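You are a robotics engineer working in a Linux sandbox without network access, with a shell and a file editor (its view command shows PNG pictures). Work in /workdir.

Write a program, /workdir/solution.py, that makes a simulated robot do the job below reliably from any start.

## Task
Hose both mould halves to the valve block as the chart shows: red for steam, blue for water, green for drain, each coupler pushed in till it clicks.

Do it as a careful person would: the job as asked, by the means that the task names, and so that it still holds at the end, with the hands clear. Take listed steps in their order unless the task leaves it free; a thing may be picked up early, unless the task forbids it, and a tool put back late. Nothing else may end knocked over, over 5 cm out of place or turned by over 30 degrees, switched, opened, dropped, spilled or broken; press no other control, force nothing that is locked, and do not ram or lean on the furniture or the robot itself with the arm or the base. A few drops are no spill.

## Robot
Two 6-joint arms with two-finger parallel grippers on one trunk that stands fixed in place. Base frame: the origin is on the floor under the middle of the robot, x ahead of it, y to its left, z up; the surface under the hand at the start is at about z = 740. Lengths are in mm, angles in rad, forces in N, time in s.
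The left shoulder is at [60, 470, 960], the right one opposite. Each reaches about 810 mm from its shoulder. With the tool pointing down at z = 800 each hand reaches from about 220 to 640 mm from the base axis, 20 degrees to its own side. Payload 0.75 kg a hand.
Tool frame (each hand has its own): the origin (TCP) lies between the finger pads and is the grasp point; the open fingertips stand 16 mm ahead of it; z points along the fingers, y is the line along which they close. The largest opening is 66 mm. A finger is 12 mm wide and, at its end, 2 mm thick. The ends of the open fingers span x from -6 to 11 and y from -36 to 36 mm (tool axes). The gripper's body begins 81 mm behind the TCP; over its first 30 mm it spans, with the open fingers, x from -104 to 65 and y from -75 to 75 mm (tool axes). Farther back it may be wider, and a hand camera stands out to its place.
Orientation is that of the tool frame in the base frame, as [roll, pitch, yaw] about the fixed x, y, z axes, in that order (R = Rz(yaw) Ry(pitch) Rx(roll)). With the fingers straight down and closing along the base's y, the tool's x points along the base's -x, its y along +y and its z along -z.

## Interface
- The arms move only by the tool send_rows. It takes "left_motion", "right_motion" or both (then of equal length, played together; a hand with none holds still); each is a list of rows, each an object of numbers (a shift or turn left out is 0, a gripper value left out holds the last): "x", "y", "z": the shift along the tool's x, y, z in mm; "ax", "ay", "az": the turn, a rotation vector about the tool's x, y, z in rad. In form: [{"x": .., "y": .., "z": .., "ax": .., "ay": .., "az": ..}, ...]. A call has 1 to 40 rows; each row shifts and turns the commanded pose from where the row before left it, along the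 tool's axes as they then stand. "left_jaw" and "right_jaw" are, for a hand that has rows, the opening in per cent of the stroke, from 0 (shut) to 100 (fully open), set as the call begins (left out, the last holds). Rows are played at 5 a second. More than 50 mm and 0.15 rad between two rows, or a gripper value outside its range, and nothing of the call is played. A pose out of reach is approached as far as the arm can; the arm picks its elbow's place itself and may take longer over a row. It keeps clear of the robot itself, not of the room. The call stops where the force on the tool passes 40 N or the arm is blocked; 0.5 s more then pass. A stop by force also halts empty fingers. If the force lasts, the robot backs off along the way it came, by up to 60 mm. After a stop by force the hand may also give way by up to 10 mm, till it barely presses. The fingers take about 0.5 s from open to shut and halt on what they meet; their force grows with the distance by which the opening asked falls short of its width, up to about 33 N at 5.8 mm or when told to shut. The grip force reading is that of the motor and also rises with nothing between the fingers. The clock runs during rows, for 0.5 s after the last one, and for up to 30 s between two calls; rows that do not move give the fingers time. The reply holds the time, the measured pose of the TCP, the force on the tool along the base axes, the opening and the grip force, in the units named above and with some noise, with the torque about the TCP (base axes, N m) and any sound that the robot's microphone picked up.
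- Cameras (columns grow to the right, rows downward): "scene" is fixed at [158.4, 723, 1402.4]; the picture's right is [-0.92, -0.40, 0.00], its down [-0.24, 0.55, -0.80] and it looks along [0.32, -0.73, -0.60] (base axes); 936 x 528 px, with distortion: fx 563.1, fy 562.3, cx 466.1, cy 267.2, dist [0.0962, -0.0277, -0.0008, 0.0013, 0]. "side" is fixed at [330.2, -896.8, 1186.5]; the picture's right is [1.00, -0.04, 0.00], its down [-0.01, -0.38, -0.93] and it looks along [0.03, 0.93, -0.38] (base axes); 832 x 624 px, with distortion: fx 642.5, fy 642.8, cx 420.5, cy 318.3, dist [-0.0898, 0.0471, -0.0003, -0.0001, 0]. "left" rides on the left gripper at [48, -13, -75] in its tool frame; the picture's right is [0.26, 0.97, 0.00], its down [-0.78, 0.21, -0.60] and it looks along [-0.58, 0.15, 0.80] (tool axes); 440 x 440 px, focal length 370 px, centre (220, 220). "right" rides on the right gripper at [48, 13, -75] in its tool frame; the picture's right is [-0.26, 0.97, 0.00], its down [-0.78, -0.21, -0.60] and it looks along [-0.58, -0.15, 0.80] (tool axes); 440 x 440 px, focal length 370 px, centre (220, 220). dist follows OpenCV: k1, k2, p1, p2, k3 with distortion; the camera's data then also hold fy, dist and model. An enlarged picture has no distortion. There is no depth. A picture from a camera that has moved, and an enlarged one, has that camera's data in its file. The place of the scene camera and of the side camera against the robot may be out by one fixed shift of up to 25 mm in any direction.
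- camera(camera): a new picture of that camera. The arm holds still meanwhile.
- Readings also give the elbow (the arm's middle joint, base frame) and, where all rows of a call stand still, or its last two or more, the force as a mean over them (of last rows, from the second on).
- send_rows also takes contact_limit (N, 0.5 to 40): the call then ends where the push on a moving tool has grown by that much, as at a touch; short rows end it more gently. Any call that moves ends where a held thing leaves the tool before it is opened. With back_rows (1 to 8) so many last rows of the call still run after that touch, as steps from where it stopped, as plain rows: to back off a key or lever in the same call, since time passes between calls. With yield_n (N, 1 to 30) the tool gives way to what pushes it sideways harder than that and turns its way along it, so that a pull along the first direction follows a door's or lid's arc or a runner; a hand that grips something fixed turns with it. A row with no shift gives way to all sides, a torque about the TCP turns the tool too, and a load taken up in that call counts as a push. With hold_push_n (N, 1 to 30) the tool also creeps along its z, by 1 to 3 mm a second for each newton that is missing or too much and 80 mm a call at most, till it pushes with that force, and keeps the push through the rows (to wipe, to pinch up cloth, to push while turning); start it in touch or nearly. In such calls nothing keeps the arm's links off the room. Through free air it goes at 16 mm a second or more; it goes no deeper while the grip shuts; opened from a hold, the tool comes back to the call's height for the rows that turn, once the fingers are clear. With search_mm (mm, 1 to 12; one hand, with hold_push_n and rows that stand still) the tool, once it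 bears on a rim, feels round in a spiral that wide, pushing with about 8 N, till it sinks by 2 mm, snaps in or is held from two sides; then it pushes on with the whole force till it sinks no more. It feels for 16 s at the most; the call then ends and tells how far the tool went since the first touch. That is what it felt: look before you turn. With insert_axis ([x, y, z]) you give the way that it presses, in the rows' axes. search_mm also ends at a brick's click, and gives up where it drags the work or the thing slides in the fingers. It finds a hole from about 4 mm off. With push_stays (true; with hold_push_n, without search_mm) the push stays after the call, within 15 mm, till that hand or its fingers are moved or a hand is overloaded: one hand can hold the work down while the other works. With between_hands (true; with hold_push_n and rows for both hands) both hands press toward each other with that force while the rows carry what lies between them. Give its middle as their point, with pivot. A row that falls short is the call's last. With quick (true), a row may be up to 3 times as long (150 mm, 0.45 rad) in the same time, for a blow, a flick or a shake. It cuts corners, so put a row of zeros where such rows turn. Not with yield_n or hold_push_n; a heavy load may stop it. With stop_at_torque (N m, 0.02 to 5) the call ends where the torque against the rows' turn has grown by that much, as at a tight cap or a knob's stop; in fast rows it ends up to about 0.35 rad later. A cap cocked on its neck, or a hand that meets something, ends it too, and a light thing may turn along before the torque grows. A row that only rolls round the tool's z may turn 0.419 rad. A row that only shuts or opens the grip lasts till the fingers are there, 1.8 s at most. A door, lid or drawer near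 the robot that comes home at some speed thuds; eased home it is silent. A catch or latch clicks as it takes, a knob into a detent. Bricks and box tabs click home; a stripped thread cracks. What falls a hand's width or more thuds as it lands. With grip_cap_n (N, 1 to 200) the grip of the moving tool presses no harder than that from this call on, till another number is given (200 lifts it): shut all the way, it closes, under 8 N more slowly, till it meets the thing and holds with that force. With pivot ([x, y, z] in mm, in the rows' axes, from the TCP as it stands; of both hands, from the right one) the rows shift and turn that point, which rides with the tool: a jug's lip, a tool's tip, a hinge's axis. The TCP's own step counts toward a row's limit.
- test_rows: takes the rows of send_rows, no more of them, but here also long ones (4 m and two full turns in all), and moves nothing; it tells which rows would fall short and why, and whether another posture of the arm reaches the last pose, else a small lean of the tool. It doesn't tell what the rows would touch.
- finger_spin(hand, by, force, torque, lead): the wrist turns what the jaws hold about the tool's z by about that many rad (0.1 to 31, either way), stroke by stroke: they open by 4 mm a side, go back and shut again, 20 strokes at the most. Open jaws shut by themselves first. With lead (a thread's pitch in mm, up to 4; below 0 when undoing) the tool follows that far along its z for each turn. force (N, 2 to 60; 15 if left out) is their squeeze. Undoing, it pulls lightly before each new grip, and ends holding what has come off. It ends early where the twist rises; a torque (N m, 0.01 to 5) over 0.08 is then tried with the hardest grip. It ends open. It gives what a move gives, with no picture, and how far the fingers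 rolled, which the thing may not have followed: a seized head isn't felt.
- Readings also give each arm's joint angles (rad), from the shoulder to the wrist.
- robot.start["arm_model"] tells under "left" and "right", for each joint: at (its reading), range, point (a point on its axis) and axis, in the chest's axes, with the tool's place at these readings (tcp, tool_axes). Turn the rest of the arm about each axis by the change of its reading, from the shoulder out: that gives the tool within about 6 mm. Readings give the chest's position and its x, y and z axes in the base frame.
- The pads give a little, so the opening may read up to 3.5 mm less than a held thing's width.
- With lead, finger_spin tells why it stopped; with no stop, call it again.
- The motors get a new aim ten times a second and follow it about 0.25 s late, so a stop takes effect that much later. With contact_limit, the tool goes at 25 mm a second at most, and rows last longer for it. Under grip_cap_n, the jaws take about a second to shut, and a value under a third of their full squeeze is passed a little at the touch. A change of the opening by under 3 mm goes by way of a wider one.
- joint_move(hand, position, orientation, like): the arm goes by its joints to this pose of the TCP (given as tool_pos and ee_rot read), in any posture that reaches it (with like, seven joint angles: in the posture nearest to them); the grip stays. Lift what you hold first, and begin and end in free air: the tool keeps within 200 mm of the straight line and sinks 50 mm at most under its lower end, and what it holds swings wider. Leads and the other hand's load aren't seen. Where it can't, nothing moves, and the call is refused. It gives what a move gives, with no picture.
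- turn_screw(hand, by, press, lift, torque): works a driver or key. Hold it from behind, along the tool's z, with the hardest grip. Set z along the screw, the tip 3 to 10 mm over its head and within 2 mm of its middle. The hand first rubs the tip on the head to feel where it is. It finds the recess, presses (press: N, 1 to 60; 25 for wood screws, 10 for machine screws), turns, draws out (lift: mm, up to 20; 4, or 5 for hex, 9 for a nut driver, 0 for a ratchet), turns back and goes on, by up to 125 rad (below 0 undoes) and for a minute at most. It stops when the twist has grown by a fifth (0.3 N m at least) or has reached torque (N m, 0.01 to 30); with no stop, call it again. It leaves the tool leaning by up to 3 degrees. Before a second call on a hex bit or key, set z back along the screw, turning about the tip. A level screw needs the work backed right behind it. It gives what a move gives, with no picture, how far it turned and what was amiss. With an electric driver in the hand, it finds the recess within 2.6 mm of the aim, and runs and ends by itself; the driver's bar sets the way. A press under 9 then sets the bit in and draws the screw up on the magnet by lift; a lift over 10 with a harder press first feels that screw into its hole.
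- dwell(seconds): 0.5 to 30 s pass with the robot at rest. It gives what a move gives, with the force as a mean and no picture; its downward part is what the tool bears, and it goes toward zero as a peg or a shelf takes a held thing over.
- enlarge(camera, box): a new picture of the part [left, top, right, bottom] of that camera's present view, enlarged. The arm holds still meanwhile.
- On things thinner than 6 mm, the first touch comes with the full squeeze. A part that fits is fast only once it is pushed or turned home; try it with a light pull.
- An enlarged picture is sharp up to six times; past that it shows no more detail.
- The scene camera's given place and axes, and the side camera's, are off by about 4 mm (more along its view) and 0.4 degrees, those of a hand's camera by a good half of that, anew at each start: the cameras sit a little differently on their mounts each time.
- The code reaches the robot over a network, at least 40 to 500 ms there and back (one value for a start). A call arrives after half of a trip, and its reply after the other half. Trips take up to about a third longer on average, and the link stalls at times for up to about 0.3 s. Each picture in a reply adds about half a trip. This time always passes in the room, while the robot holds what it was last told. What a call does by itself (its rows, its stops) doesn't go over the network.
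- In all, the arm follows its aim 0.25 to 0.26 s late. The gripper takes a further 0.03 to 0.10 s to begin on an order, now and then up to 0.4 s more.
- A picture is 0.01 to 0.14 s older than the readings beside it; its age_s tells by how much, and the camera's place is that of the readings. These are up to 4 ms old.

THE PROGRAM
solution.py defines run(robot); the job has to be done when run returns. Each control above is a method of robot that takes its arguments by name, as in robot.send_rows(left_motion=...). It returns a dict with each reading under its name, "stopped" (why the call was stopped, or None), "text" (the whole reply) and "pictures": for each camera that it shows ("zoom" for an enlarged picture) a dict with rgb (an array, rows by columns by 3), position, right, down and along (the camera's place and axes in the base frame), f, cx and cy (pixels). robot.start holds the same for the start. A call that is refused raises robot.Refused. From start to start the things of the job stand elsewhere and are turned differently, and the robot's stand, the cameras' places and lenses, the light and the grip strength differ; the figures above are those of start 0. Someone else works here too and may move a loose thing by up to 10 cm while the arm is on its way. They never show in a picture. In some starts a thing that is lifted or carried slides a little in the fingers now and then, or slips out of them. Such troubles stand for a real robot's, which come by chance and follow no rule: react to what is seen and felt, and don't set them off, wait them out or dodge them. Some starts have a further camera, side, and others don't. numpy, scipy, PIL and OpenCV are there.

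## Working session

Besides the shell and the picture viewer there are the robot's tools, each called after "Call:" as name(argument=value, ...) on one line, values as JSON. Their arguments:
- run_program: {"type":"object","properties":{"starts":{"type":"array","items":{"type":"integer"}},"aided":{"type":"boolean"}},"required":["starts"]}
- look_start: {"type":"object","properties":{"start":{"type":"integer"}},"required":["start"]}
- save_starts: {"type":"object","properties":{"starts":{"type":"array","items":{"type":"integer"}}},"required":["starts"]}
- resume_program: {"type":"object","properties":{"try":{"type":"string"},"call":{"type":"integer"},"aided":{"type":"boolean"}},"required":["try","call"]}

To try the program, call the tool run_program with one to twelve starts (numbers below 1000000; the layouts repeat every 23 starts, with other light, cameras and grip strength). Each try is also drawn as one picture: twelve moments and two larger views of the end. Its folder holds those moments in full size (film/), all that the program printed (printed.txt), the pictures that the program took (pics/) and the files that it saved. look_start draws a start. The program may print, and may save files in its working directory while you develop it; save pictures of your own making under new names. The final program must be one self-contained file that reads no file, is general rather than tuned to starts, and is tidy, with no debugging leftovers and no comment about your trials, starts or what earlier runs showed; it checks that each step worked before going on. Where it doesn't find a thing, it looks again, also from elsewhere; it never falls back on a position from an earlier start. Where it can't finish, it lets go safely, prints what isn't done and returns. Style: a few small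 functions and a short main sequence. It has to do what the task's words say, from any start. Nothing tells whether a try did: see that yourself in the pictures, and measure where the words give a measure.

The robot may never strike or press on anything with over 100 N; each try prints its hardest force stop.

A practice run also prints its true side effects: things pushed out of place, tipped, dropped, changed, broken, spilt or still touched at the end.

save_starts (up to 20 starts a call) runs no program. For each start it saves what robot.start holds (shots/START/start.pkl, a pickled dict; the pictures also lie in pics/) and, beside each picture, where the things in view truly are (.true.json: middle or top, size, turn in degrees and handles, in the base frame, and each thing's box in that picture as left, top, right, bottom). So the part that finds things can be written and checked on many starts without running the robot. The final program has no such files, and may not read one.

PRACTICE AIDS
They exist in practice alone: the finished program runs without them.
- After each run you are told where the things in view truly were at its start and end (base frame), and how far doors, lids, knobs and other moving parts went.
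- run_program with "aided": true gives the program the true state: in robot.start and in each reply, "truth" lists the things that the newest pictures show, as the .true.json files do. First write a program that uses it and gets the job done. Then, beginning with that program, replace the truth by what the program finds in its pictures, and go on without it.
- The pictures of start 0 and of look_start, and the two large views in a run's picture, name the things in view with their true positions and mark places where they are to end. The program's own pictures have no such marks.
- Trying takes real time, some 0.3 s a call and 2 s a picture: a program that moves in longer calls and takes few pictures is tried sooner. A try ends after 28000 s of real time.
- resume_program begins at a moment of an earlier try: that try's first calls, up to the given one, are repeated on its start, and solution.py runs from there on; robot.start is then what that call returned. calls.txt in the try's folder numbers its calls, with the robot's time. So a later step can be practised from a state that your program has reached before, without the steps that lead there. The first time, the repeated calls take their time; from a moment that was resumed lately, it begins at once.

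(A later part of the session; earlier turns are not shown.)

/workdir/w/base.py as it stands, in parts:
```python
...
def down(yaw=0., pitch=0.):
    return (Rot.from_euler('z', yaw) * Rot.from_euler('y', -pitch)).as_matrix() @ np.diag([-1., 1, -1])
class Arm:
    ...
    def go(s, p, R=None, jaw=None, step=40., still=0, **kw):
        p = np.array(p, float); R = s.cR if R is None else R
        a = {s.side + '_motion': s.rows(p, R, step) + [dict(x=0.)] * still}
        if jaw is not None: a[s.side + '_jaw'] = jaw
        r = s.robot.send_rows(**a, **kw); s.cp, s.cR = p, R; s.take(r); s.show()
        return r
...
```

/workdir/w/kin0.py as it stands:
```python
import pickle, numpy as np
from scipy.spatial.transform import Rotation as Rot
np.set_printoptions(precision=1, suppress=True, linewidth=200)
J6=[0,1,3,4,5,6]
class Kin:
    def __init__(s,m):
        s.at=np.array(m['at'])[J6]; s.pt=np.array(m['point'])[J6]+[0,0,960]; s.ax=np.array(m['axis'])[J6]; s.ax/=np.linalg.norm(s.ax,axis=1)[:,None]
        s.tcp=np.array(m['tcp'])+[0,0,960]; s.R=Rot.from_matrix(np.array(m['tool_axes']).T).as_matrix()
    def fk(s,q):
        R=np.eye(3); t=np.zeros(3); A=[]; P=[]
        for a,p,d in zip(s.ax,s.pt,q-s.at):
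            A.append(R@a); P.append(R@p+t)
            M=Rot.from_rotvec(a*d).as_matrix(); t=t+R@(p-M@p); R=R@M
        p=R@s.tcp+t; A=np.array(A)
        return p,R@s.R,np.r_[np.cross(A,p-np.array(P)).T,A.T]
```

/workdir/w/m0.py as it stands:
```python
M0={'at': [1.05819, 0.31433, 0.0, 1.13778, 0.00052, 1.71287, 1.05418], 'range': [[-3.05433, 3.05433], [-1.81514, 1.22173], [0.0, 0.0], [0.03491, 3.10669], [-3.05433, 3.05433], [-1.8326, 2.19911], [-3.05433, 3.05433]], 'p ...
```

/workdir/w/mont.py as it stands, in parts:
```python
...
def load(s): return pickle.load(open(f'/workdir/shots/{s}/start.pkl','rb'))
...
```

View /workdir/w/a.jpg

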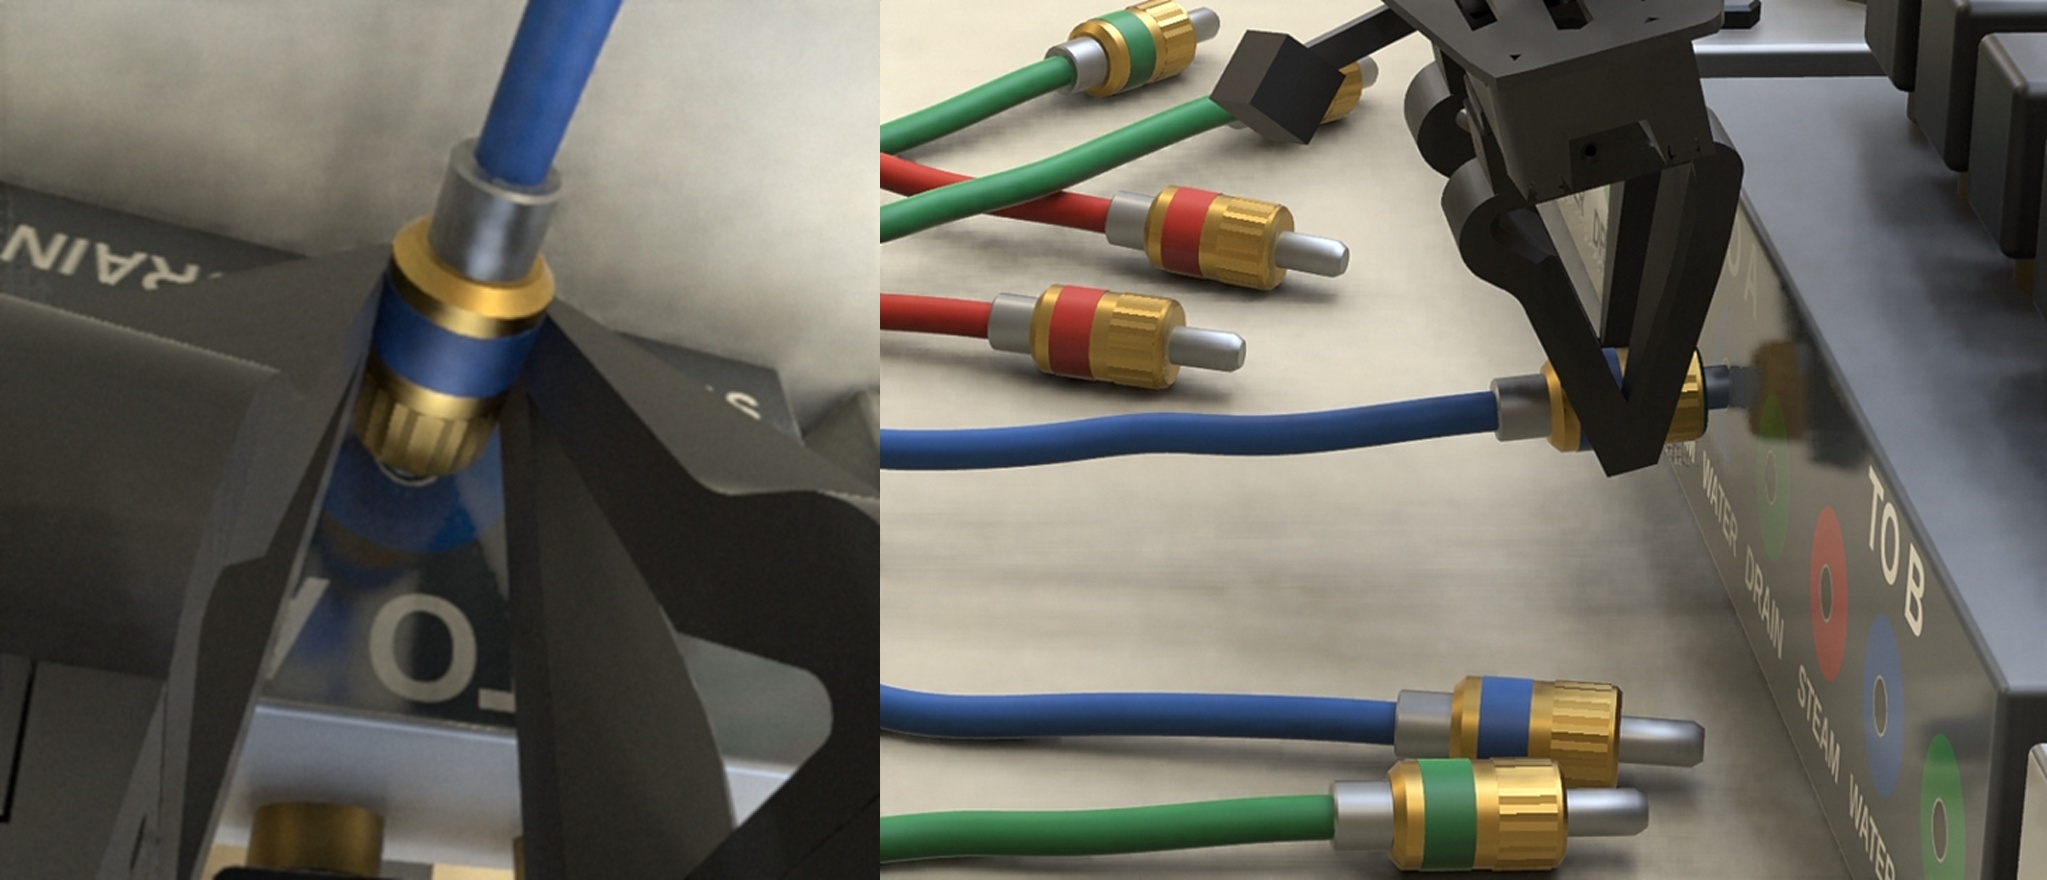

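```bash
cd /workdir && cat w/base.py w/kin0.py w/m0.py > solution.py && cat >> solution.py <<'E'
def run(robot):
    L = Arm(robot, 'left'); K = Kin(M0); L.show = lambda: None
    goal = np.array([488.39, 53.03, 783.87])
    log = []
    def tr(r): return [(t['centre'], t['yaw'], t['tilt']) for t in r.get('truth', []) if t['name'] == 'blue coupler'][:1]
    def note(r, tag=''):
        known = ('t:', 'left_', 'right_', 'chest', 'left joints', 'right joints', 'stops so')
        print(tag, [l for l in r['text'].split('\n') if not l.startswith(known)], tr(r), 'off', L.p - goal, 'ori', np.degrees(Rot.from_matrix(L.R @ down(0, .25).T).as_rotvec()).round(1), r['left_force'])
    J = K.fk(np.array(robot.start['left_joint angles'])[J6])[2]
    C = J @ (J[:3].T @ np.array([1e-3, 0, 0]) / np.array([100, 350, 390, 50, 140, 10]))
    base = np.array([499.4, 56., 788.])
    for F in range(10, 50, 3):
        r = L.go(base + [0, F * .25, 0] + C[:3] * F, Rot.from_rotvec(C[3:] * F).as_matrix() @ down(0, .25)); note(r, F)
        if 'click' in r['text'] or r['stopped']: break
    log.append(robot.enlarge(camera='side', box=[420, 270, 560, 375]))
    if r['stopped']: L.cp, L.cR = L.p, L.R
    for F in (0, -4, -8, -12):
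        r = L.go(L.p * [1, 0, 0] + [0, 53, 784] + C[:3] * F, Rot.from_rotvec(C[3:] * F).as_matrix() @ down(0, .25)); note(r, F)
    log.append(robot.enlarge(camera='side', box=[420, 270, 560, 375]))
E
```

```text
(no output)
```

Call:
resume_program(try="008_start0", call=34, aided=true)

```text
start 0: the program ran to its end; ended at 37 s after 14 calls; force stops 1, the hardest at 40 N; side effects: hs a water feed coupler is still touched; picture: runs/011_start0/film.png
truly, at the start (base frame, mm): green hose middle [367.0, 251.0, 752.0]; green coupler middle [428.0, 351.0, 749.0], turned -47.0 degrees; green coupler middle [466.0, 316.0, 750.0], turned -40.0 degrees; red hose middle [320.0, 234.0, 749.0]; red coupler middle [438.0, 214.0, 750.0], turned -117.0 degrees; red coupler middle [409.0, 156.0, 749.0], turned -112.0 degrees; blue hose middle [317.0, -11.0, 745.0]; blue coupler middle [416.0, 57.0, 749.0], turned -73.0 degrees; blue coupler middle [437.0, -11.0, 749.0], turned -73.0 degrees; green hose middle [342.0, -106.0, 745.0]; green coupler middle [457.0, -70.0, 749.0], turned -90.0 degrees; green coupler middle [457.0, -142.0, 749.0], turned -90.0 degrees; blue hose middle [273.0, -248.0, 745.0]; blue coupler middle [369.0, -176.0, 749.0], turned -70.0 degrees; blue coupler middle [393.0, -244.0, 749.0], turned -70.0 degrees; red hose middle [362.0, -413.0, 745.0]
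truly, at the end (base frame, mm): green hose middle [367.0, 251.0, 752.0]; green coupler middle [428.0, 351.0, 749.0], turned -47.0 degrees; green coupler middle [466.0, 316.0, 750.0], turned -40.0 degrees; red hose middle [320.0, 234.0, 749.0]; red coupler middle [438.0, 214.0, 750.0], turned -117.0 degrees; red coupler middle [409.0, 156.0, 749.0], turned -112.0 degrees; blue hose middle [373.0, 26.0, 758.0]; blue coupler middle [499.0, 51.0, 779.0], turned -87.0 degrees; blue coupler middle [472.0, -39.0, 749.0], turned -101.0 degrees; green hose middle [342.0, -106.0, 745.0]; green coupler middle [457.0, -70.0, 749.0], turned -90.0 degrees; green coupler middle [457.0, -142.0, 749.0], turned -90.0 degrees; blue hose middle [273.0, -248.0, 745.0]; blue coupler middle [369.0, -176.0, 749.0], turned -70.0 degrees; blue coupler middle [393.0, -244.0, 749.0], turned -70.0 degrees; red hose middle [362.0, -413.0, 745.0]
10 [] [([500.0, 52.0, 778.0], -87.0, 96)] off [ 9.3  0.4 -1.8] ori [-0.   0.  -0.5] [3.9, -14.9, -2.2]
13 [] [([500.0, 52.0, 778.0], -87.0, 96)] off [ 9.3  0.5 -1.9] ori [-0.  -0.1 -0.5] [-3.3, -9.2, -2.5]
16 [] [([501.0, 52.0, 778.0], -87.0, 96)] off [ 9.3  0.5 -1.9] ori [-0.  -0.1 -0.6] [-5.1, -9.3, -1.9]
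19 [] [([501.0, 52.0, 778.0], -87.0, 96)] off [ 9.3  0.6 -1.9] ori [ 0.1 -0.1 -0.6] [-13.2, -4.7, -3.8]
22 [] [([501.0, 52.0, 778.0], -88.0, 96)] off [ 9.4  0.7 -1.8] ori [ 0.1 -0.2 -0.6] [-8.8, -11.5, -2.7]
25 [] [([501.0, 52.0, 778.0], -88.0, 96)] off [ 9.6  0.8 -1.8] ori [ 0.2 -0.3 -0.6] [-18.9, -4.1, -2.3]
28 [] [([501.0, 52.0, 778.0], -89.0, 95)] off [10.3  1.  -1.6] ori [ 0.4 -0.5 -0.8] [-24.5, -0.1, -1.5]
31 ['stopped in row 1 (left hand): the arm was blocked; the commanded pose is now the measured one'] [([502.0, 52.0, 779.0], -89.0, 94)] off [11.2  0.9 -0.8] ori [ 0.4 -0.9 -1. ] [-1.8, 2.4, -0.9]
0 [] [([502.0, 52.0, 779.0], -89.0, 92)] off [11.1  0.5  0.4] ori [ 0.1 -0.  -0.3] [-8.9, 10.3, -1.0]
-4 [] [([502.0, 52.0, 779.0], -89.0, 92)] off [11.1  0.4  0.5] ori [-0.   0.1 -0.1] [-0.8, 5.0, -0.2]
-8 [] [([500.0, 52.0, 780.0], -89.0, 91)] off [ 9.  -0.1  0.8] ori [0.1 0.9 0.3] [-6.7, 11.7, 1.7]
-12 [] [([499.0, 51.0, 779.0], -87.0, 93)] off [ 8.9 -0.3 -0.2] ori [-0.1  0.8  0.4] [14.5, -5.9, 3.3]
```

```bash
cd /workdir && cat w/base.py w/kin0.py w/m0.py > solution.py && cat >> solution.py <<'E'
def run(robot):
    L = Arm(robot, 'left'); K = Kin(M0); L.show = lambda: None
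    goal = np.array([488.39, 53.03, 783.87])
    def tr(r): return [(t['centre'], t['yaw'], t['tilt']) for t in r.get('truth', []) if t['name'] == 'blue coupler'][:1]
    def note(r, tag=''):
        known = ('t:', 'left_', 'right_', 'chest', 'left joints', 'right joints', 'stops so')
        print(tag, [l for l in r['text'].split('\n') if not l.startswith(known)], tr(r), 'off', L.p - goal, 'ori', np.degrees(Rot.from_matrix(L.R @ down(0, .25).T).as_rotvec()).round(1), r['left_force'])
    J = K.fk(np.array(robot.start['left_joint angles'])[J6])[2]
    C = J @ (J[:3].T @ np.array([1e-3, 0, 0]) / np.array([100, 350, 390, 50, 140, 10]))
    base = np.array([497.4, 54., 786.])
    want = goal + [0, .8, 1.3]
    for F in (0, 0, 0, 0, 3, 6, 9, 12, 15, 18, 21, 24, 27, 29):
        r = L.go(base + C[:3] * F, Rot.from_rotvec(C[3:] * F).as_matrix() @ down(0, .25)); note(r, F)
        base[1:] += np.clip(2 * (want - L.p)[1:], -4, 4)
        if 'click' in r['text'] or r['stopped']: break
    robot.enlarge(camera='side', box=[420, 270, 560, 375])
    if r['stopped']: L.cp, L.cR = L.p, L.R
    for F in (0, -8, -12, -16, -20):
        r = L.go(L.p * [1, 0, 0] + [0, 54, 785] + C[:3] * F, Rot.from_rotvec(C[3:] * F).as_matrix() @ down(0, .25)); note(r, F)
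    robot.enlarge(camera='side', box=[420, 270, 560, 375])
E
```

```text
(no output)
```

Call:
resume_program(try="008_start0", call=34, aided=true)

```text
start 0: the program ran to its end; ended at 43 s after 21 calls; force stops 1, the hardest at 40 N; side effects: hs a water feed coupler is still touched; picture: runs/012_start0/film.png
truly, at the start (base frame, mm): green hose middle [367.0, 251.0, 752.0]; green coupler middle [428.0, 351.0, 749.0], turned -47.0 degrees; green coupler middle [466.0, 316.0, 750.0], turned -40.0 degrees; red hose middle [320.0, 234.0, 749.0]; red coupler middle [438.0, 214.0, 750.0], turned -117.0 degrees; red coupler middle [409.0, 156.0, 749.0], turned -112.0 degrees; blue hose middle [317.0, -11.0, 745.0]; blue coupler middle [416.0, 57.0, 749.0], turned -73.0 degrees; blue coupler middle [437.0, -11.0, 749.0], turned -73.0 degrees; green hose middle [342.0, -106.0, 745.0]; green coupler middle [457.0, -70.0, 749.0], turned -90.0 degrees; green coupler middle [457.0, -142.0, 749.0], turned -90.0 degrees; blue hose middle [273.0, -248.0, 745.0]; blue coupler middle [369.0, -176.0, 749.0], turned -70.0 degrees; blue coupler middle [393.0, -244.0, 749.0], turned -70.0 degrees; red hose middle [362.0, -413.0, 745.0]
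truly, at the end (base frame, mm): green hose middle [367.0, 251.0, 752.0]; green coupler middle [428.0, 351.0, 749.0], turned -47.0 degrees; green coupler middle [466.0, 316.0, 750.0], turned -40.0 degrees; red hose middle [320.0, 234.0, 749.0]; red coupler middle [438.0, 214.0, 750.0], turned -117.0 degrees; red coupler middle [409.0, 156.0, 749.0], turned -112.0 degrees; blue hose middle [378.0, 28.0, 762.0]; blue coupler middle [505.0, 51.0, 781.0], turned -89.0 degrees; blue coupler middle [475.0, -41.0, 749.0], turned -104.0 degrees; green hose middle [342.0, -106.0, 745.0]; green coupler middle [457.0, -70.0, 749.0], turned -90.0 degrees; green coupler middle [457.0, -142.0, 749.0], turned -90.0 degrees; blue hose middle [273.0, -248.0, 745.0]; blue coupler middle [369.0, -176.0, 749.0], turned -70.0 degrees; blue coupler middle [393.0, -244.0, 749.0], turned -70.0 degrees; red hose middle [362.0, -413.0, 745.0]
0 [] [([500.0, 52.0, 778.0], -87.0, 96)] off [ 9.  -0.  -1.6] ori [-0.   0.3 -0.2] [9.8, -11.2, -0.4]
0 [] [([500.0, 52.0, 778.0], -87.0, 96)] off [ 8.9  0.2 -1.5] ori [-0.   0.2 -0.3] [12.9, -13.6, -3.9]
0 [] [([500.0, 52.0, 778.0], -88.0, 94)] off [ 8.4  0.4 -0.8] ori [ 0.   0.1 -0.3] [15.4, -16.7, -6.8]
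0 [] [([498.0, 52.0, 779.0], -90.0, 92)] off [6.2 0.9 0.7] ori [ 0.1  0.3 -0.7] [15.4, -17.1, -8.5]
3 [] [([497.0, 52.0, 779.0], -90.0, 92)] off [5.3 1.1 0.8] ori [ 0.3  0.3 -0.7] [4.1, -8.4, -8.8]
6 [] [([497.0, 52.0, 780.0], -90.0, 91)] off [5.3 1.1 1. ] ori [ 0.3  0.3 -0.7] [4.3, -9.6, -10.4]
9 [] [([497.0, 53.0, 780.0], -91.0, 91)] off [5.5 1.1 1.3] ori [ 0.4  0.3 -0.8] [0.2, -7.8, -9.2]
12 [] [([498.0, 53.0, 780.0], -91.0, 89)] off [6.1 1.3 1.8] ori [ 0.5  0.1 -0.9] [4.6, -13.2, -9.8]
15 [] [([499.0, 52.0, 783.0], -93.0, 84)] off [7.  0.9 4.8] ori [ 0.6  0.1 -0.9] [-16.7, 5.4, -7.7]
18 [] [([500.0, 52.0, 783.0], -93.0, 82)] off [8.1 0.9 5.8] ori [ 0.6  0.1 -0.6] [-25.6, 11.8, -3.8]
21 [] [([500.0, 52.0, 783.0], -93.0, 82)] off [8.3 0.7 5.8] ori [ 0.6 -0.  -0.5] [-26.4, 10.1, -0.6]
24 [] [([500.0, 52.0, 782.0], -92.0, 84)] off [9.2 0.5 4.8] ori [ 0.6 -0.2 -0.5] [-25.7, 7.4, 1.6]
27 ['heard: snap'] [([506.0, 52.0, 781.0], -90.0, 88)] off [15.6  0.9  2.8] ori [ 0.2 -1.5 -0.6] [-26.7, 6.1, 1.3]
29 [] [([507.0, 52.0, 780.0], -90.0, 90)] off [16.3  0.7  1.9] ori [ 0.3 -1.5 -0.5] [-24.6, 2.7, 2.4]
0 [] [([506.0, 52.0, 780.0], -90.0, 90)] off [16.8  0.6  2.3] ori [-0.2 -1.2 -0.4] [5.9, -4.5, 1.2]
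-8 [] [([506.0, 52.0, 780.0], -90.0, 89)] off [16.8  0.8  2.7] ori [-0.6 -0.7 -0.2] [3.7, 3.4, -2.1]
-12 [] [([505.0, 52.0, 780.0], -90.0, 89)] off [15.8  0.2  2.9] ori [-0.5  0.1 -0. ] [-0.7, 10.8, -0.2]
-16 [] [([505.0, 52.0, 781.0], -90.0, 89)] off [15.6  0.1  3. ] ori [-0.4  0.2  0.1] [5.6, 8.8, 1.1]
-20 [] [([505.0, 51.0, 781.0], -89.0, 88)] off [15.4 -0.2  3.1] ori [-0.3  0.5  0.3] [2.5, 13.5, 2.4]
```

```bash
cd /workdir && python3 w/kin.py | cut -c1-190 | head -75
```

```text
fkerr [ 0.1 -0.3  0.2] dq [1 1 1 0 1 1] 	e [ -0.2  -9.3  18.9 -15.  -16.6   9.6] 	tau [-0.49, 0.66, 3.02, 0.14, 2.26, 0.03]
fkerr [ 0.3  0.2 -0. ] dq [-23  68 -50  80 -40  10] 	e [ -1.9 -10.1  17.2  -6.5 -18.3  13. ] 	tau [-0.35, 1.37, 3.63, -0.02, 2.54, -0.08]
fkerr [-0.3  0.   0.6] dq [   0  -21   -2  -66  128 -133] 	e [  0.4 -34.6  14.  -10.5  -5.5   0.8] 	tau [0.41, 1.11, -1.13, 0.21, -1.47, 0.07]
fkerr [-0.2 -0.2  0.1] dq [   0   44 -164   73   26   51] 	e [-2.1 -4.1  3.7 -2.1 -8.3  7.8] 	tau [-0.29, 1.26, 3.57, -0.04, 2.69, -0.08]
fkerr [-0.3 -0.6  0.1] dq [  18  -68  293  -40 -227   91] 	e [  5.5 -26.   13.7 -12.9 -10.5  13.4] 	tau [0.56, 0.07, -3.01, 0.0, -2.29, -0.05]
fkerr [-0.5 -0.3 -0.4] dq [   7   21 -246  -61  311  -21] 	e [  7.4  10.9 -21.5  -9.4  14.3  -3.3] 	tau [-0.32, 0.73, 3.08, 0.29, 2.47, 0.11]
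fkerr [-0.3  0.1 -1. ] dq [   0   23   91   -6 -175  -23] 	e [-3.2  6.7  7.  -9.3 -6.4 -2.4] 	tau [0.24, -1.66, -1.22, 0.03, -0.32, 0.08]
fkerr [-0.4 -0.3 -0.2] dq [ -37 -145  183   41  -64  -35] 	e [  2.5 -27.7  15.7  -1.7  -4.3  -1.9] 	tau [0.69, -0.11, -2.98, 0.05, -2.23, 0.06]
fkerr [-0.  -0.4 -0.6] dq [  59  134 -173 -103   83  121] 	e [  5.9   1.6  -9.2 -14.3  10.5  13.7] 	tau [-0.42, 1.4, 3.53, 0.25, 2.38, -0.05]
fkerr [-0.   0.2 -0.3] dq [ -47 -152  222  164 -104 -173] 	e [  0.9 -29.1  22.2   0.4  -6.9  -3.7] 	tau [0.51, -0.63, -3.58, -0.02, -2.42, 0.04]
fkerr [ 0.3 -0.   0.2] dq [  66  117 -180 -151   71  105] 	e [  7.5   6.   -6.6 -11.4   1.7  13.3] 	tau [-0.59, 1.02, 3.36, 0.17, 2.34, -0.06]
fkerr [-0.1 -0.  -0. ] dq [-47  -3  35  53 -26   8] 	e [  4.2 -28.7  13.8  -0.5  -1.9   9.9] 	tau [-0.03, -0.41, -3.57, -0.38, -2.69, -0.1]
fkerr [-0.3 -0.2 -0.6] dq [ 0 -2  4  2 -4  0] 	e [  4.5 -25.6   9.6  -2.1   1.3   8.9] 	tau [0.94, -0.26, -3.25, -0.05, -2.47, -0.08]
fkerr [-0.3 -0.3  0.3] dq [ 0 -2  1  0  0  0] 	e [  4.6 -25.4   8.9  -2.    1.9   8.9] 	tau [0.84, -0.69, -3.19, -0.15, -2.25, -0.13]
fkerr [-0.2 -0.3  0.1] dq [0 0 0 0 0 0] 	e [  4.5 -24.9   8.6  -2.    1.6   8.8] 	tau [0.13, 0.2, -2.13, -0.22, -1.73, -0.11]
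fkerr [-0.1 -0.3  0. ] dq [ 0 -3  0  0  6  0] 	e [  4.9 -25.3   4.6  -2.7   3.9   7.7] 	tau [0.07, 1.11, -1.32, -0.12, -1.54, -0.1]
fkerr [-0.2 -0.4  0.5] dq [ 0 -4 -1  5 12 -1] 	e [  4.5 -28.1   5.8  -5.   -4.    6.4] 	tau [-0.1, 2.47, 1.7, 0.19, 0.34, 0.07]
fkerr [-0.4 -0.1 -0. ] dq [ 0 -2  0  2  7  0] 	e [  4.1 -28.7   1.2  -4.4  -0.8   2.7] 	tau [0.09, 3.03, 1.75, 0.23, 0.15, 0.05]
fkerr [-0.3  0.1  0.3] dq [ 0 -7  0  0  5  0] 	e [  3.9 -26.9  -0.5  -4.    0.5   2.3] 	tau [0.06, 2.49, 0.85, 0.13, -0.35, 0.03]
fkerr [-0.  -0.2 -0.3] dq [ 0 -1 -2  0  5  0] 	e [  3.9 -28.7  -1.8  -4.1   0.4  -0.4] 	tau [-0.31, 3.29, 2.0, 0.11, 0.24, 0.04]
fkerr [-0.  -0.1 -0.2] dq [ 0 -7  0  1  7 -2] 	e [  4.1 -26.4  -4.1  -5.   -0.3   0.3] 	tau [-0.02, 2.35, 1.11, 0.14, -0.12, 0.07]
fkerr [ 0.1 -0.1  0.1] dq [  0  -2 -11   0  14  -2] 	e [  4.4 -27.4   1.2  -5.5  -4.4   1.6] 	tau [-0.23, 2.55, 1.42, 0.08, 0.08, 0.05]
fkerr [ 0.1 -0.2  0.1] dq [ 0 -5 -3  2  6 -2] 	e [  3.9 -26.7   1.1  -4.6  -4.6   0.7] 	tau [-0.04, 2.57, 1.41, 0.16, 0.04, 0.05]
fkerr [ 0.   0.1 -0.1] dq [ 0 -2 -4  0  7 -1] 	e [  3.8 -28.6   2.6  -4.5  -4.2   0.5] 	tau [-0.47, 2.4, 1.44, 0.05, 0.14, 0.07]
fkerr [-0.2  0.1  0.3] dq [ 0 -5 -3  2  8  0] 	e [  3.8 -28.3   2.3  -4.3  -4.4  -0.6] 	tau [-0.36, 2.46, 1.45, 0.03, 0.13, 0.03]
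fkerr [-0.2  0.3 -0.3] dq [ 0  0  0  0 -3  0] 	e [  3.7 -23.1   5.1  -5.8  -7.8   1.5] 	tau [-0.64, 1.03, -0.2, -0.2, -0.5, 0.04]
fkerr [ 0.2 -0.  -0.1] dq [ 0  0 -2  0 -4  0] 	e [  3.9 -18.7   9.1  -7.4 -11.6   3.9] 	tau [0.24, 1.78, 1.13, 0.24, 0.27, 0.05]
fkerr [ 0.2  0.  -0. ] dq [  0   0   0   0 -10   0] 	e [  3.3 -14.6  11.8  -6.5  -8.    3.2] 	tau [-0.22, -0.12, -1.2, -0.15, -0.86, -0.02]
fkerr [ 0.   0.2 -0. ] dq [ 0  0  0  0 -7  0] 	e [  3.2 -11.6  16.9  -7.   -9.3   5.8] 	tau [0.58, -0.84, -2.35, -0.01, -1.55, -0.02]
fkerr [ 0.5  0.2 -0.2] dq [ 0  0  5 -2 -9  0] 	e [ 3.5 -6.1 13.1 -9.4 -6.5  9.7] 	tau [0.27, -1.31, -2.22, -0.09, -1.23, -0.03]
fkerr [0.6 0.2 0.2] dq [ 0  0  0  0 -5  0] 	e [ 2.7 -2.7 16.  -8.  -8.2  8.4] 	tau [-0.17, -1.08, -1.66, -0.23, -0.84, -0.07]
fkerr [ 0.5  0.7 -0.8] dq [ 0  2  6 -2 -9  1] 	e [ 2.9  1.  13.3 -8.7 -5.   8.2] 	tau [-0.18, -1.61, -0.75, -0.14, 0.12, -0.03]
fkerr [0.1 0.4 0.3] dq [ 0  1  1  0 -5  2] 	e [ 3.   1.6 16.1 -7.4 -6.9  9.3] 	tau [-0.12, -1.79, -1.58, -0.23, -0.47, -0.05]
fkerr [0.5 0.5 0.1] dq [ 0  2  6 -1 -7  2] 	e [ 3.1  4.6 12.3 -9.3 -7.2 10.3] 	tau [-0.16, -1.9, -1.65, -0.18, -0.51, -0.03]
fkerr [0.2 0.2 0.1] dq [ 0  5  3  0 -9  2] 	e [ 2.9  3.9 11.6 -7.2 -4.7  8.8] 	tau [-0.17, -2.01, -1.43, -0.2, -0.27, -0.05]
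fkerr [0.1 0.2 0.4] dq [0 5 0 0 0 0] 	e [-1.2  4.7 -0.4 -6.4 -0.2  2.3] 	tau [-0.29, -0.12, 1.43, 0.03, 1.18, 0.0]
fkerr [0.2 0.  0.3] dq [ 0  7 -7  0  5 -2] 	e [-5.4  5.7 -8.2 -5.2  0.6  0.4] 	tau [0.02, 0.59, 3.23, 0.27, 2.34, 0.05]
fkerr [ 0.4  0.5 -0.4] dq [ -7   6 -10   0   4  -7] 	e [ -3.4   7.9 -11.4  -4.1   2.2  -0.4] 	tau [-0.3, 0.74, 3.25, 0.22, 2.29, 0.09]
fkerr [-0.2  0.   0.3] dq [ -3  10 -20   3   9  -7] 	e [-3.5  3.8 -4.9 -5.3 -0.8  0.5] 	tau [-0.74, 1.13, 3.43, 0.11, 2.32, 0.08]
fkerr [ 0.1 -0.   0.4] dq [ -4   7 -12   0   3  -7] 	e [-3.7  4.  -6.8 -5.4  1.2  2.1] 	tau [-0.12, 1.07, 3.4, 0.24, 2.33, 0.03]
fkerr [-0.7  0.2 -0.3] dq [ -3   9 -17   4   9  -7] 	e [-4.7  2.2 -1.5 -5.6 -2.5  1.7] 	tau [-0.15, 0.76, 3.25, 0.25, 2.36, 0.05]
fkerr [-0.8  0.3 -0.3] dq [0 0 0 0 0 0] 	e [-0.4 -5.8 13.7 -7.1 -8.7  7.9] 	tau [-0.01, -0.42, -0.72, -0.06, -0.35, 0.03]
fkerr [-0.3 -0.3  0.1] dq [  0   0  15  -2 -11   5] 	e [  4.2 -11.9   9.3  -8.   -2.8   9.1] 	tau [0.02, -0.92, -2.6, -0.19, -1.73, -0.06]
fkerr [ 0.1 -0.2  0.1] dq [ 2  0 14 -2 -5  7] 	e [  6.1 -19.4  10.   -8.4  -5.    9. ] 	tau [0.07, -0.62, -3.14, -0.21, -2.25, -0.01]
fkerr [-0.1  0.5 -0.3] dq [ 3  0  9  0 -3  5] 	e [  7.  -26.9  16.5 -10.1  -7.   11.6] 	tau [0.33, -0.58, -3.42, -0.18, -2.53, -0.07]
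fkerr [-0.4 -0.1  0.1] dq [ 7 -9 16 -3 -7  7] 	e [  5.2 -25.2  12.7  -7.3  -5.    8. ] 	tau [0.17, -0.39, -3.62, -0.25, -2.72, -0.06]
fkerr [0.3 0.2 0.8] dq [ 5 -9 16 -2 -7  9] 	e [  3.6 -23.1   7.4  -7.7  -0.9   8. ] 	tau [0.51, 0.15, -3.19, -0.06, -2.59, -0.05]
fkerr [-0.2  0.6 -0.5] dq [-370 -425  754   30 -395 -326] 	e [  2.9  -9.2   3.4 -20.6  -1.8  17.1] 	tau [-0.06, 0.55, -1.76, -0.04, -1.11, 0.06]
fkerr [0.1 0.1 0.2] dq [ 56  29   7 -88 -56 160] 	e [  5.4  12.    7.7 -39.8  -8.1  34.2] 	tau [-0.01, -1.38, -1.24, -0.1, -0.24, -0.02]
fkerr [-0.1  0.2  0.2] dq [-105  -70   96  175  -24 -197] 	e [ -8.3 -16.6   7.  -12.7   1.1   3.3] 	tau [0.05, -0.1, -2.4, -0.02, -1.25, 0.04]
fkerr [0.5 0.1 0.4] dq [  0   0 -48 -56  68  49] 	e [  0.9   5.3 -15.  -27.7  10.4  17.7] 	tau [-0.16, 0.22, 2.16, 0.03, 1.15, -0.03]
fkerr [-0.4 -0.1 -0.2] dq [  28   53 -143  -14   86   -2] 	e [  4.6   7.5 -15.1 -18.7   6.1   6.2] 	tau [0.04, 0.23, 2.16, 0.31, 1.18, 0.15]
fkerr [-0.5  0.4 -0.3] dq [  46  -54  133 -175  -68  161] 	e [  7.3 -12.8   4.1 -30.7   5.7  25.4] 	tau [0.34, 0.22, -2.11, -0.13, -1.26, -0.03]
fkerr [0.2 0.3 0.3] dq [ -84  141 -136  152   69 -170] 	e [ -2.6   6.3 -15.3 -16.6  10.9   9.6] 	tau [-0.09, 0.72, 2.69, 0.13, 1.36, 0.01]
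fkerr [-0.7 -0.3 -0.5] dq [  44 -202  178  -31  -43  -33] 	e [  7.3  -9.4   0.6 -28.2   2.7  14.6] 	tau [0.18, -0.15, -2.2, 0.1, -1.16, 0.14]
fkerr [ 0.2  0.  -0.2] dq [-32 115 -70   9 -68  70] 	e [ -5.1  15.6 -23.4 -20.7   3.8  15.8] 	tau [-0.27, 0.35, 2.34, -0.07, 1.35, -0.11]
fkerr [-0.5 -0.2  0.1] dq [   0  -98   96  209  -16 -286] 	e [  0.1  -9.5   0.9 -17.2   1.2   7.9] 	tau [-0.19, 0.17, -2.1, -0.01, -1.28, 0.05]
fkerr [-0.  -0.2 -0.2] dq [ -12   54 -173   14  134  -18] 	e [ -5.5   7.7 -12.5 -20.3   2.2   6.6] 	tau [0.16, 0.31, 2.35, 0.12, 1.29, 0.04]
fkerr [-0.6  0.1 -0.5] dq [  61    9   60 -183  -83  257] 	e [  1.5  13.1   4.2 -29.7  -1.6  21.7] 	tau [-0.05, -1.22, -1.12, -0.07, -0.3, -0.01]
fkerr [-0.5  0.2 -0.3] dq [  0   0   3 -11  -4   5] 	e [  1.3  12.5   1.4 -19.7   2.5  17.2] 	tau [0.13, -1.48, -1.53, -0.06, -0.41, -0.04]
fkerr [-0.2  0.1  0. ] dq [0 0 0 0 0 0] 	e [  1.7  12.    1.4 -21.7   1.5  19.1] 	tau [-0.13, -1.04, -1.1, -0.1, -0.29, -0.02]
[[-192.5 -108.3 -337.8  -70.6 -152.7    0. ]
 [-380.6   62.   193.5  -94.1  121.8    0. ]
 [  -0.  -425.9 -272.4  -16.8  -41.8    0. ]
 [   0.     0.5    0.5   -0.7    0.6   -0.3]
 [   0.     0.9    0.9    0.4    0.8    0. ]
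 [  -1.     0.    -0.     0.7    0.1    1. ]]
```

View /workdir/w/lay.png

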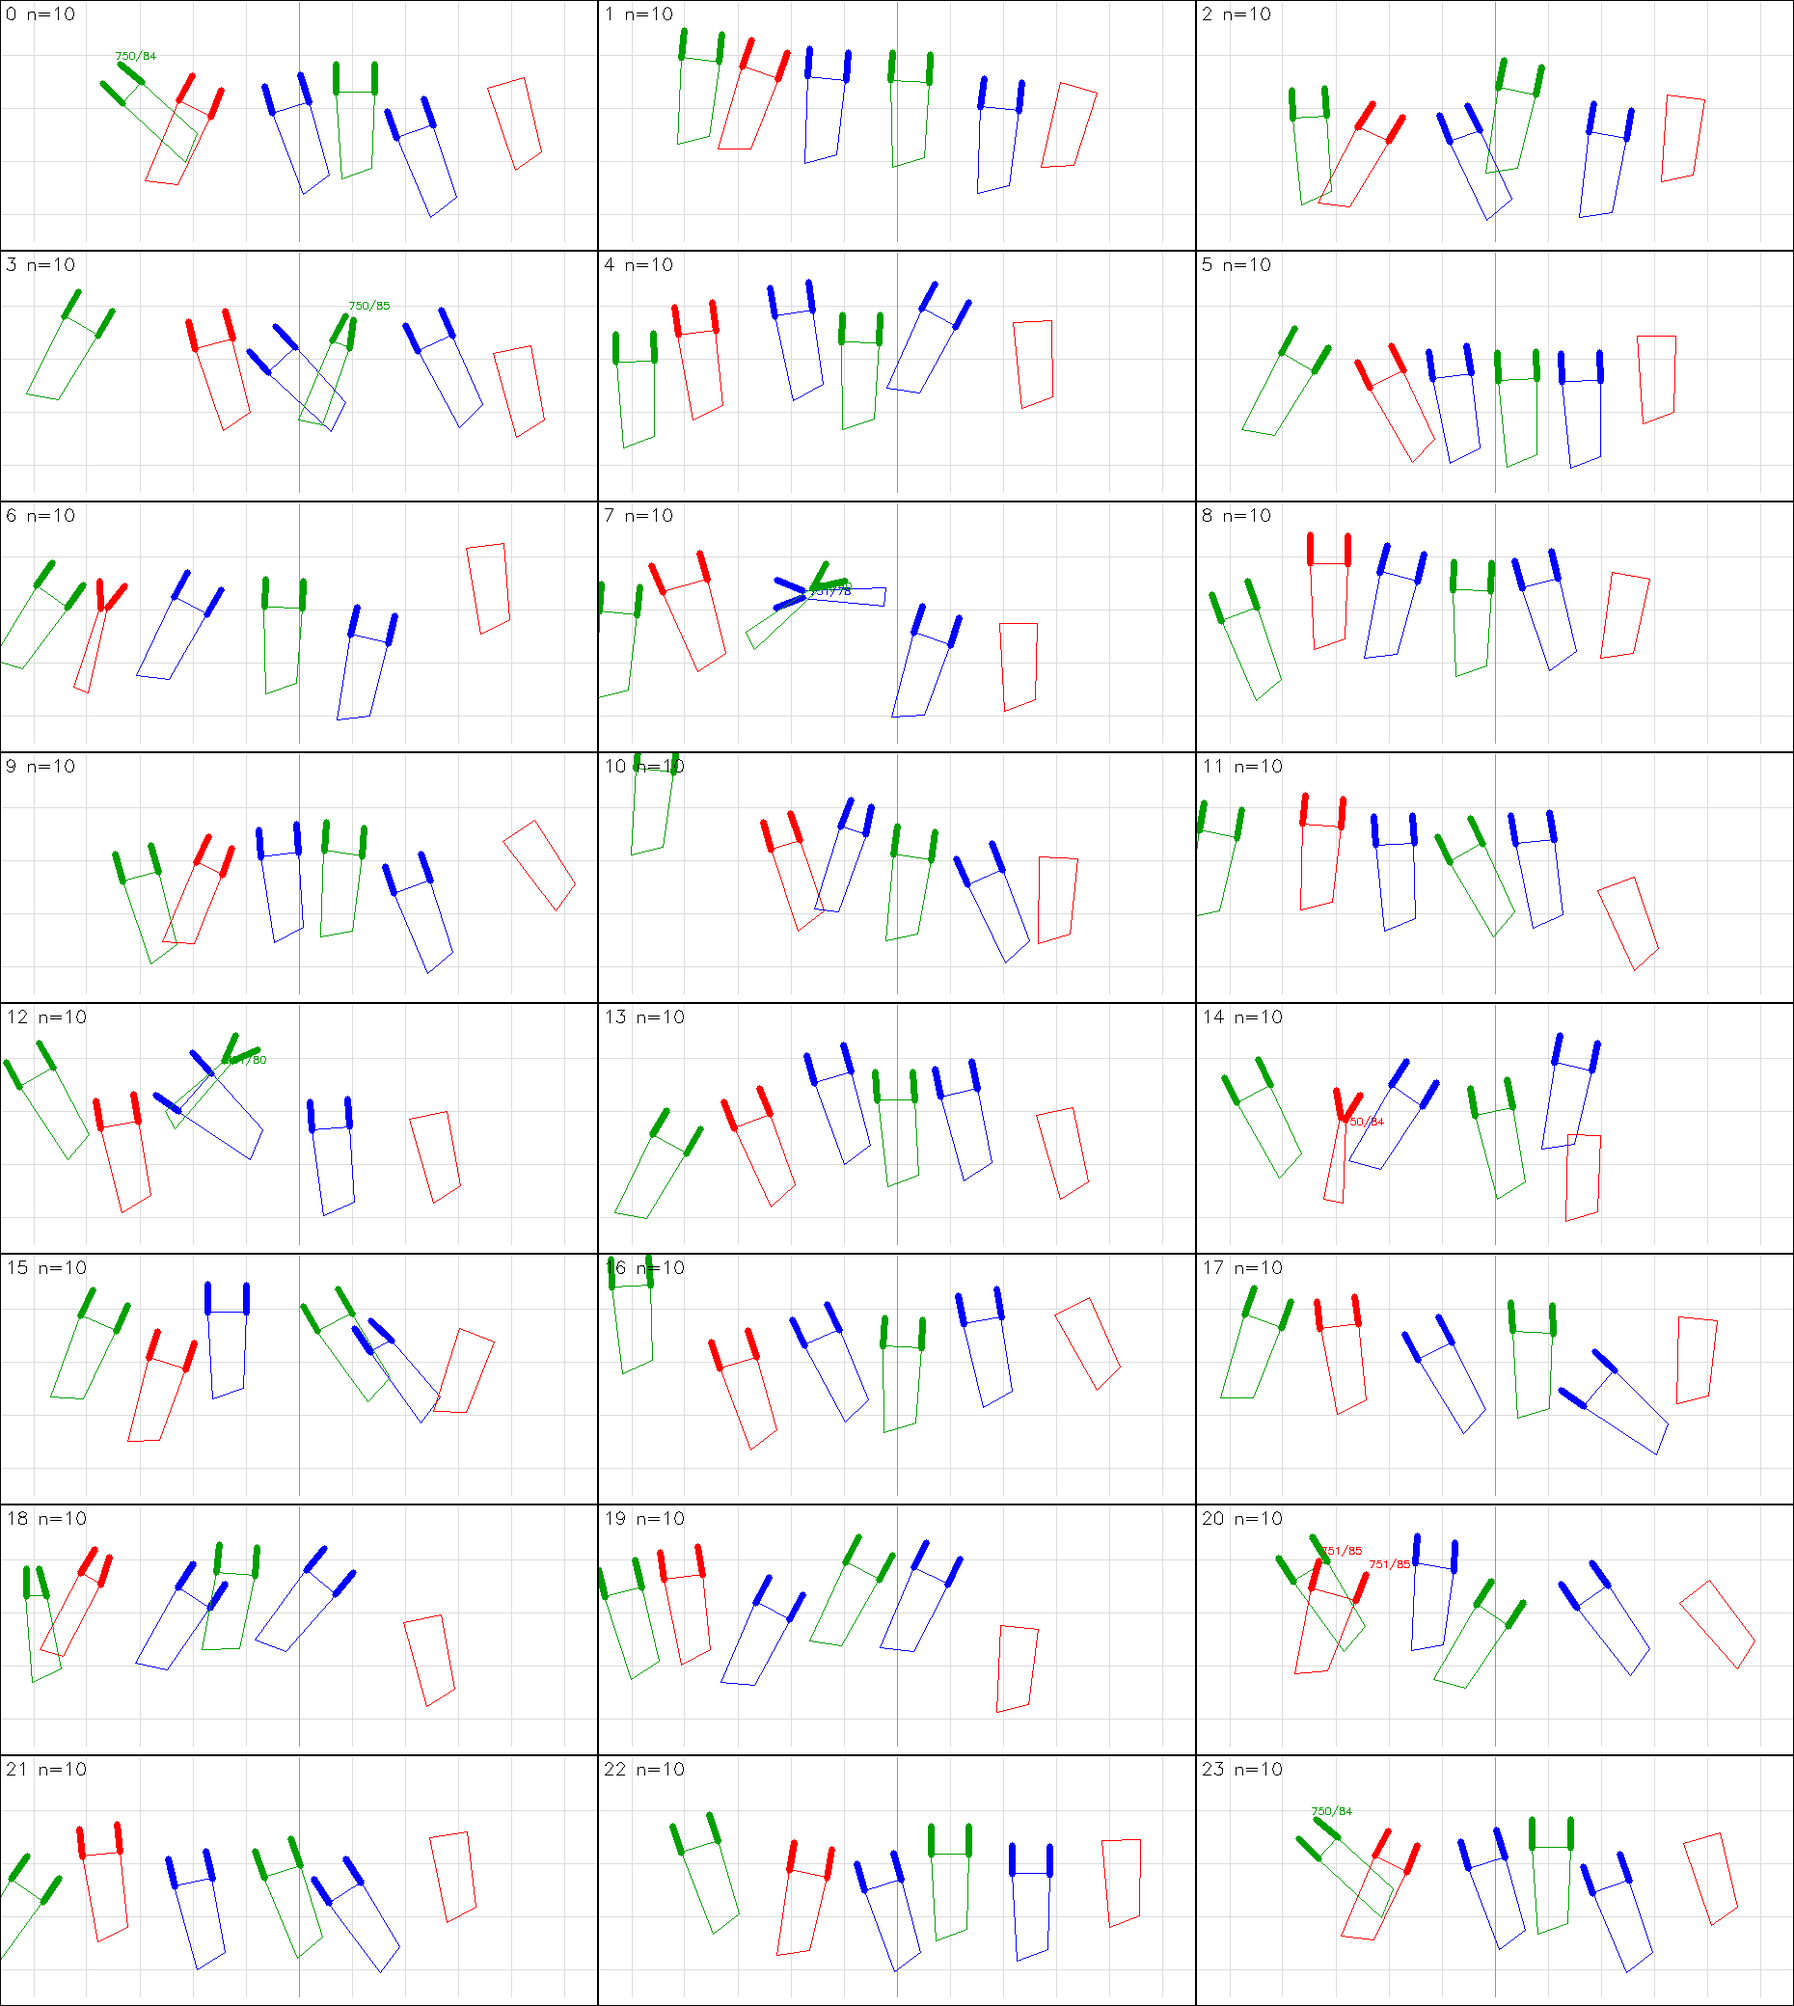

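```bash
cd /workdir && cat w/lay.py; ls runs/005_start0/pics runs/005_start5/pics runs/003_start0/pics runs/004_start0/pics | head -120; python3 - <<'E'
import pickle, numpy as np
for s in range(23):
    d=pickle.load(open(f'shots/{s}/start.pkl','rb'))
    print(s,d['left_tool_pos'],d['right_tool_pos'],d['chest position'],list(d['pictures']))
E
```

```text
import json, numpy as np, cv2, glob
ims=[]
for s in range(24):
    T={}
    for f in glob.glob(f'shots/{s}/pics/*.true.json'):
        for t in json.load(open(f))['things']:
            T[(t['name'],tuple(t['centre']))]=t
    im=np.full((260,620,3),255,np.uint8)
    P=lambda p:(int(310-p[1]*.55),int(250-(p[0]-150)*.55))
    for x in (200,300,400,500): cv2.line(im,P((x,-560)),P((x,560)),(220,220,220))
    for y in range(-500,501,100): cv2.line(im,P((150,y)),P((600,y)),(220,220,220) if y else (150,150,150))
    n=0
    for (nm,c),t in T.items():
        col={'red':(0,0,255),'blu':(255,0,0),'gre':(0,160,0)}.get(nm[:3],(0,0,0))
        if 'hose' in nm and 'corners' in t:
            cv2.polylines(im,[np.array([P(p) for p in t['corners']])],True,col,1)
        elif 'coupler' in nm:
            a=np.radians(t['yaw']+90); d=np.array([np.cos(a),np.sin(a),0])*27
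            cv2.line(im,P(np.array(c)-d),P(np.array(c)+d),col,5); n+=1
            if c[2]>751 or t['tilt']<86: cv2.putText(im,f"{c[2]:.0f}/{t['tilt']}",P(np.array(c)+d*1.5),0,.35,col)
        else: print(s,t)
    cv2.putText(im,f'{s} n={n}',(5,20),0,.6,(0,0,0))
    cv2.rectangle(im,(0,0),(619,259),(0,0,0))
    ims.append(im)
cv2.imwrite('w/lay.png',np.vstack([np.hstack(ims[i:i+3]) for i in range(0,24,3)]))
runs/003_start0/pics:
000_left.json
000_left.png
000_right.json
000_right.png
000_scene.json
000_scene.png
000_side.json
000_side.png
003_left.json
003_left.png
008_left.json
008_left.png
010_left.json
010_left.png
012_left.json
012_left.png
015_left.json
015_left.png
017_left.json
017_left.png
019_left.json
019_left.png
021_left.json
021_left.png
022_zoom.json
022_zoom.png
025_left.json
025_left.png
026_zoom.json
026_zoom.png
029_right.json
029_right.png
032_right.json
032_right.png
034_right.json
034_right.png
036_scene.json
036_scene.png
037_zoom.json
037_zoom.png

runs/004_start0/pics:
000_left.json
000_left.png
000_right.json
000_right.png
000_scene.json
000_scene.png
000_side.json
000_side.png
003_left.json
003_left.png
008_left.json
008_left.png
012_left.json
012_left.png
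014_left.json
014_left.png
017_left.json
017_left.png
018_zoom.json
018_zoom.png
020_left.json
020_left.png
022_left.json
022_left.png
027_left.json
027_left.png
028_zoom.json
028_zoom.png
029_zoom.json
029_zoom.png
030_zoom.json
030_zoom.png

runs/005_start0/pics:
000_left.json
000_left.png
000_right.json
000_right.png
000_scene.json
000_scene.png
000_side.json
000_side.png

runs/005_start5/pics:
000_left.json
000_left.png
000_right.json
000_right.png
000_scene.json
000_scene.png
000_side.json
000_side.png
0 [276.9, 84.0, 1062.7] [306.8, -176.4, 1068.7] [0.1, -0.0, 960.0] ['scene', 'right', 'left', 'side']
1 [369.0, 195.3, 1028.5] [281.7, -60.0, 1050.2] [-0.0, -0.1, 959.9] ['scene', 'right', 'left', 'side']
2 [314.7, 161.9, 1047.0] [329.6, -125.3, 1003.3] [-0.1, 0.1, 960.0] ['scene', 'right', 'left', 'side']
3 [324.8, 140.4, 1030.9] [306.5, -176.9, 1116.7] [-0.1, 0.0, 960.1] ['scene', 'right', 'left', 'side']
4 [351.5, 356.3, 1130.7] [348.2, -45.1, 1001.6] [-0.1, -0.1, 960.0] ['scene', 'right', 'left', 'side']
5 [317.2, 157.1, 1042.3] [279.6, -71.9, 1066.4] [0.1, 0.1, 960.0] ['scene', 'right', 'left', 'side']
6 [332.9, 254.6, 1108.6] [350.0, -36.0, 1001.6] [0.1, 0.1, 960.2] ['scene', 'right', 'left', 'side']
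7 [323.7, 363.9, 1107.3] [285.0, -39.8, 1037.6] [-0.1, -0.1, 959.9] ['scene', 'right', 'left', 'side']
8 [305.8, 286.2, 1109.7] [343.1, -79.6, 1034.1] [-0.0, -0.2, 960.2] ['scene', 'right', 'left', 'side']
9 [277.5, 83.2, 1071.7] [373.9, -184.7, 1002.9] [0.1, -0.1, 960.0] ['scene', 'right', 'left', 'side']
10 [358.2, 216.2, 1048.6] [331.5, -121.1, 1037.4] [-0.2, 0.1, 960.0] ['scene', 'right', 'left', 'side']
11 [332.0, 255.1, 1073.9] [287.1, -0.0, 1001.4] [-0.2, 0.1, 960.0] ['scene', 'right', 'left', 'side']
12 [336.1, 344.7, 1062.2] [287.3, 6.1, 1047.8] [0.1, 0.1, 959.9] ['scene', 'right', 'left', 'side']
13 [350.7, 228.3, 1077.7] [344.5, -70.0, 1001.8] [0.0, -0.1, 960.1] ['scene', 'right', 'left', 'side']
14 [395.1, 352.4, 1104.2] [349.3, -39.8, 1001.7] [-0.1, 0.0, 960.0] ['scene', 'right', 'left', 'side']
15 [305.9, 179.2, 1091.2] [270.2, -101.8, 1076.4] [-0.0, -0.1, 959.9] ['scene', 'right', 'left', 'side']
16 [357.3, 217.5, 1038.2] [339.7, -95.0, 1042.3] [-0.1, 0.0, 959.9] ['scene', 'right', 'left', 'side']
17 [323.1, 144.1, 1003.6] [342.1, -82.8, 1002.2] [-0.1, 0.1, 960.0] ['scene', 'right', 'left', 'side']
18 [430.5, 343.3, 1051.5] [347.8, -50.9, 1001.6] [-0.1, -0.1, 959.8] ['scene', 'right', 'left', 'side']
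19 [278.0, 220.3, 1127.7] [287.2, 7.5, 1041.6] [0.2, 0.1, 960.0] ['scene', 'right', 'left', 'side']
20 [307.8, 174.9, 1057.6] [281.0, -66.3, 1077.3] [-0.1, -0.1, 960.1] ['scene', 'right', 'left', 'side']
21 [366.1, 380.3, 1115.7] [287.3, 1.3, 1022.8] [0.0, 0.0, 960.0] ['scene', 'right', 'left', 'side']
22 [329.3, 128.5, 1042.6] [303.0, -183.1, 1108.9] [-0.1, -0.2, 959.9] ['scene', 'right', 'left', 'side']
```

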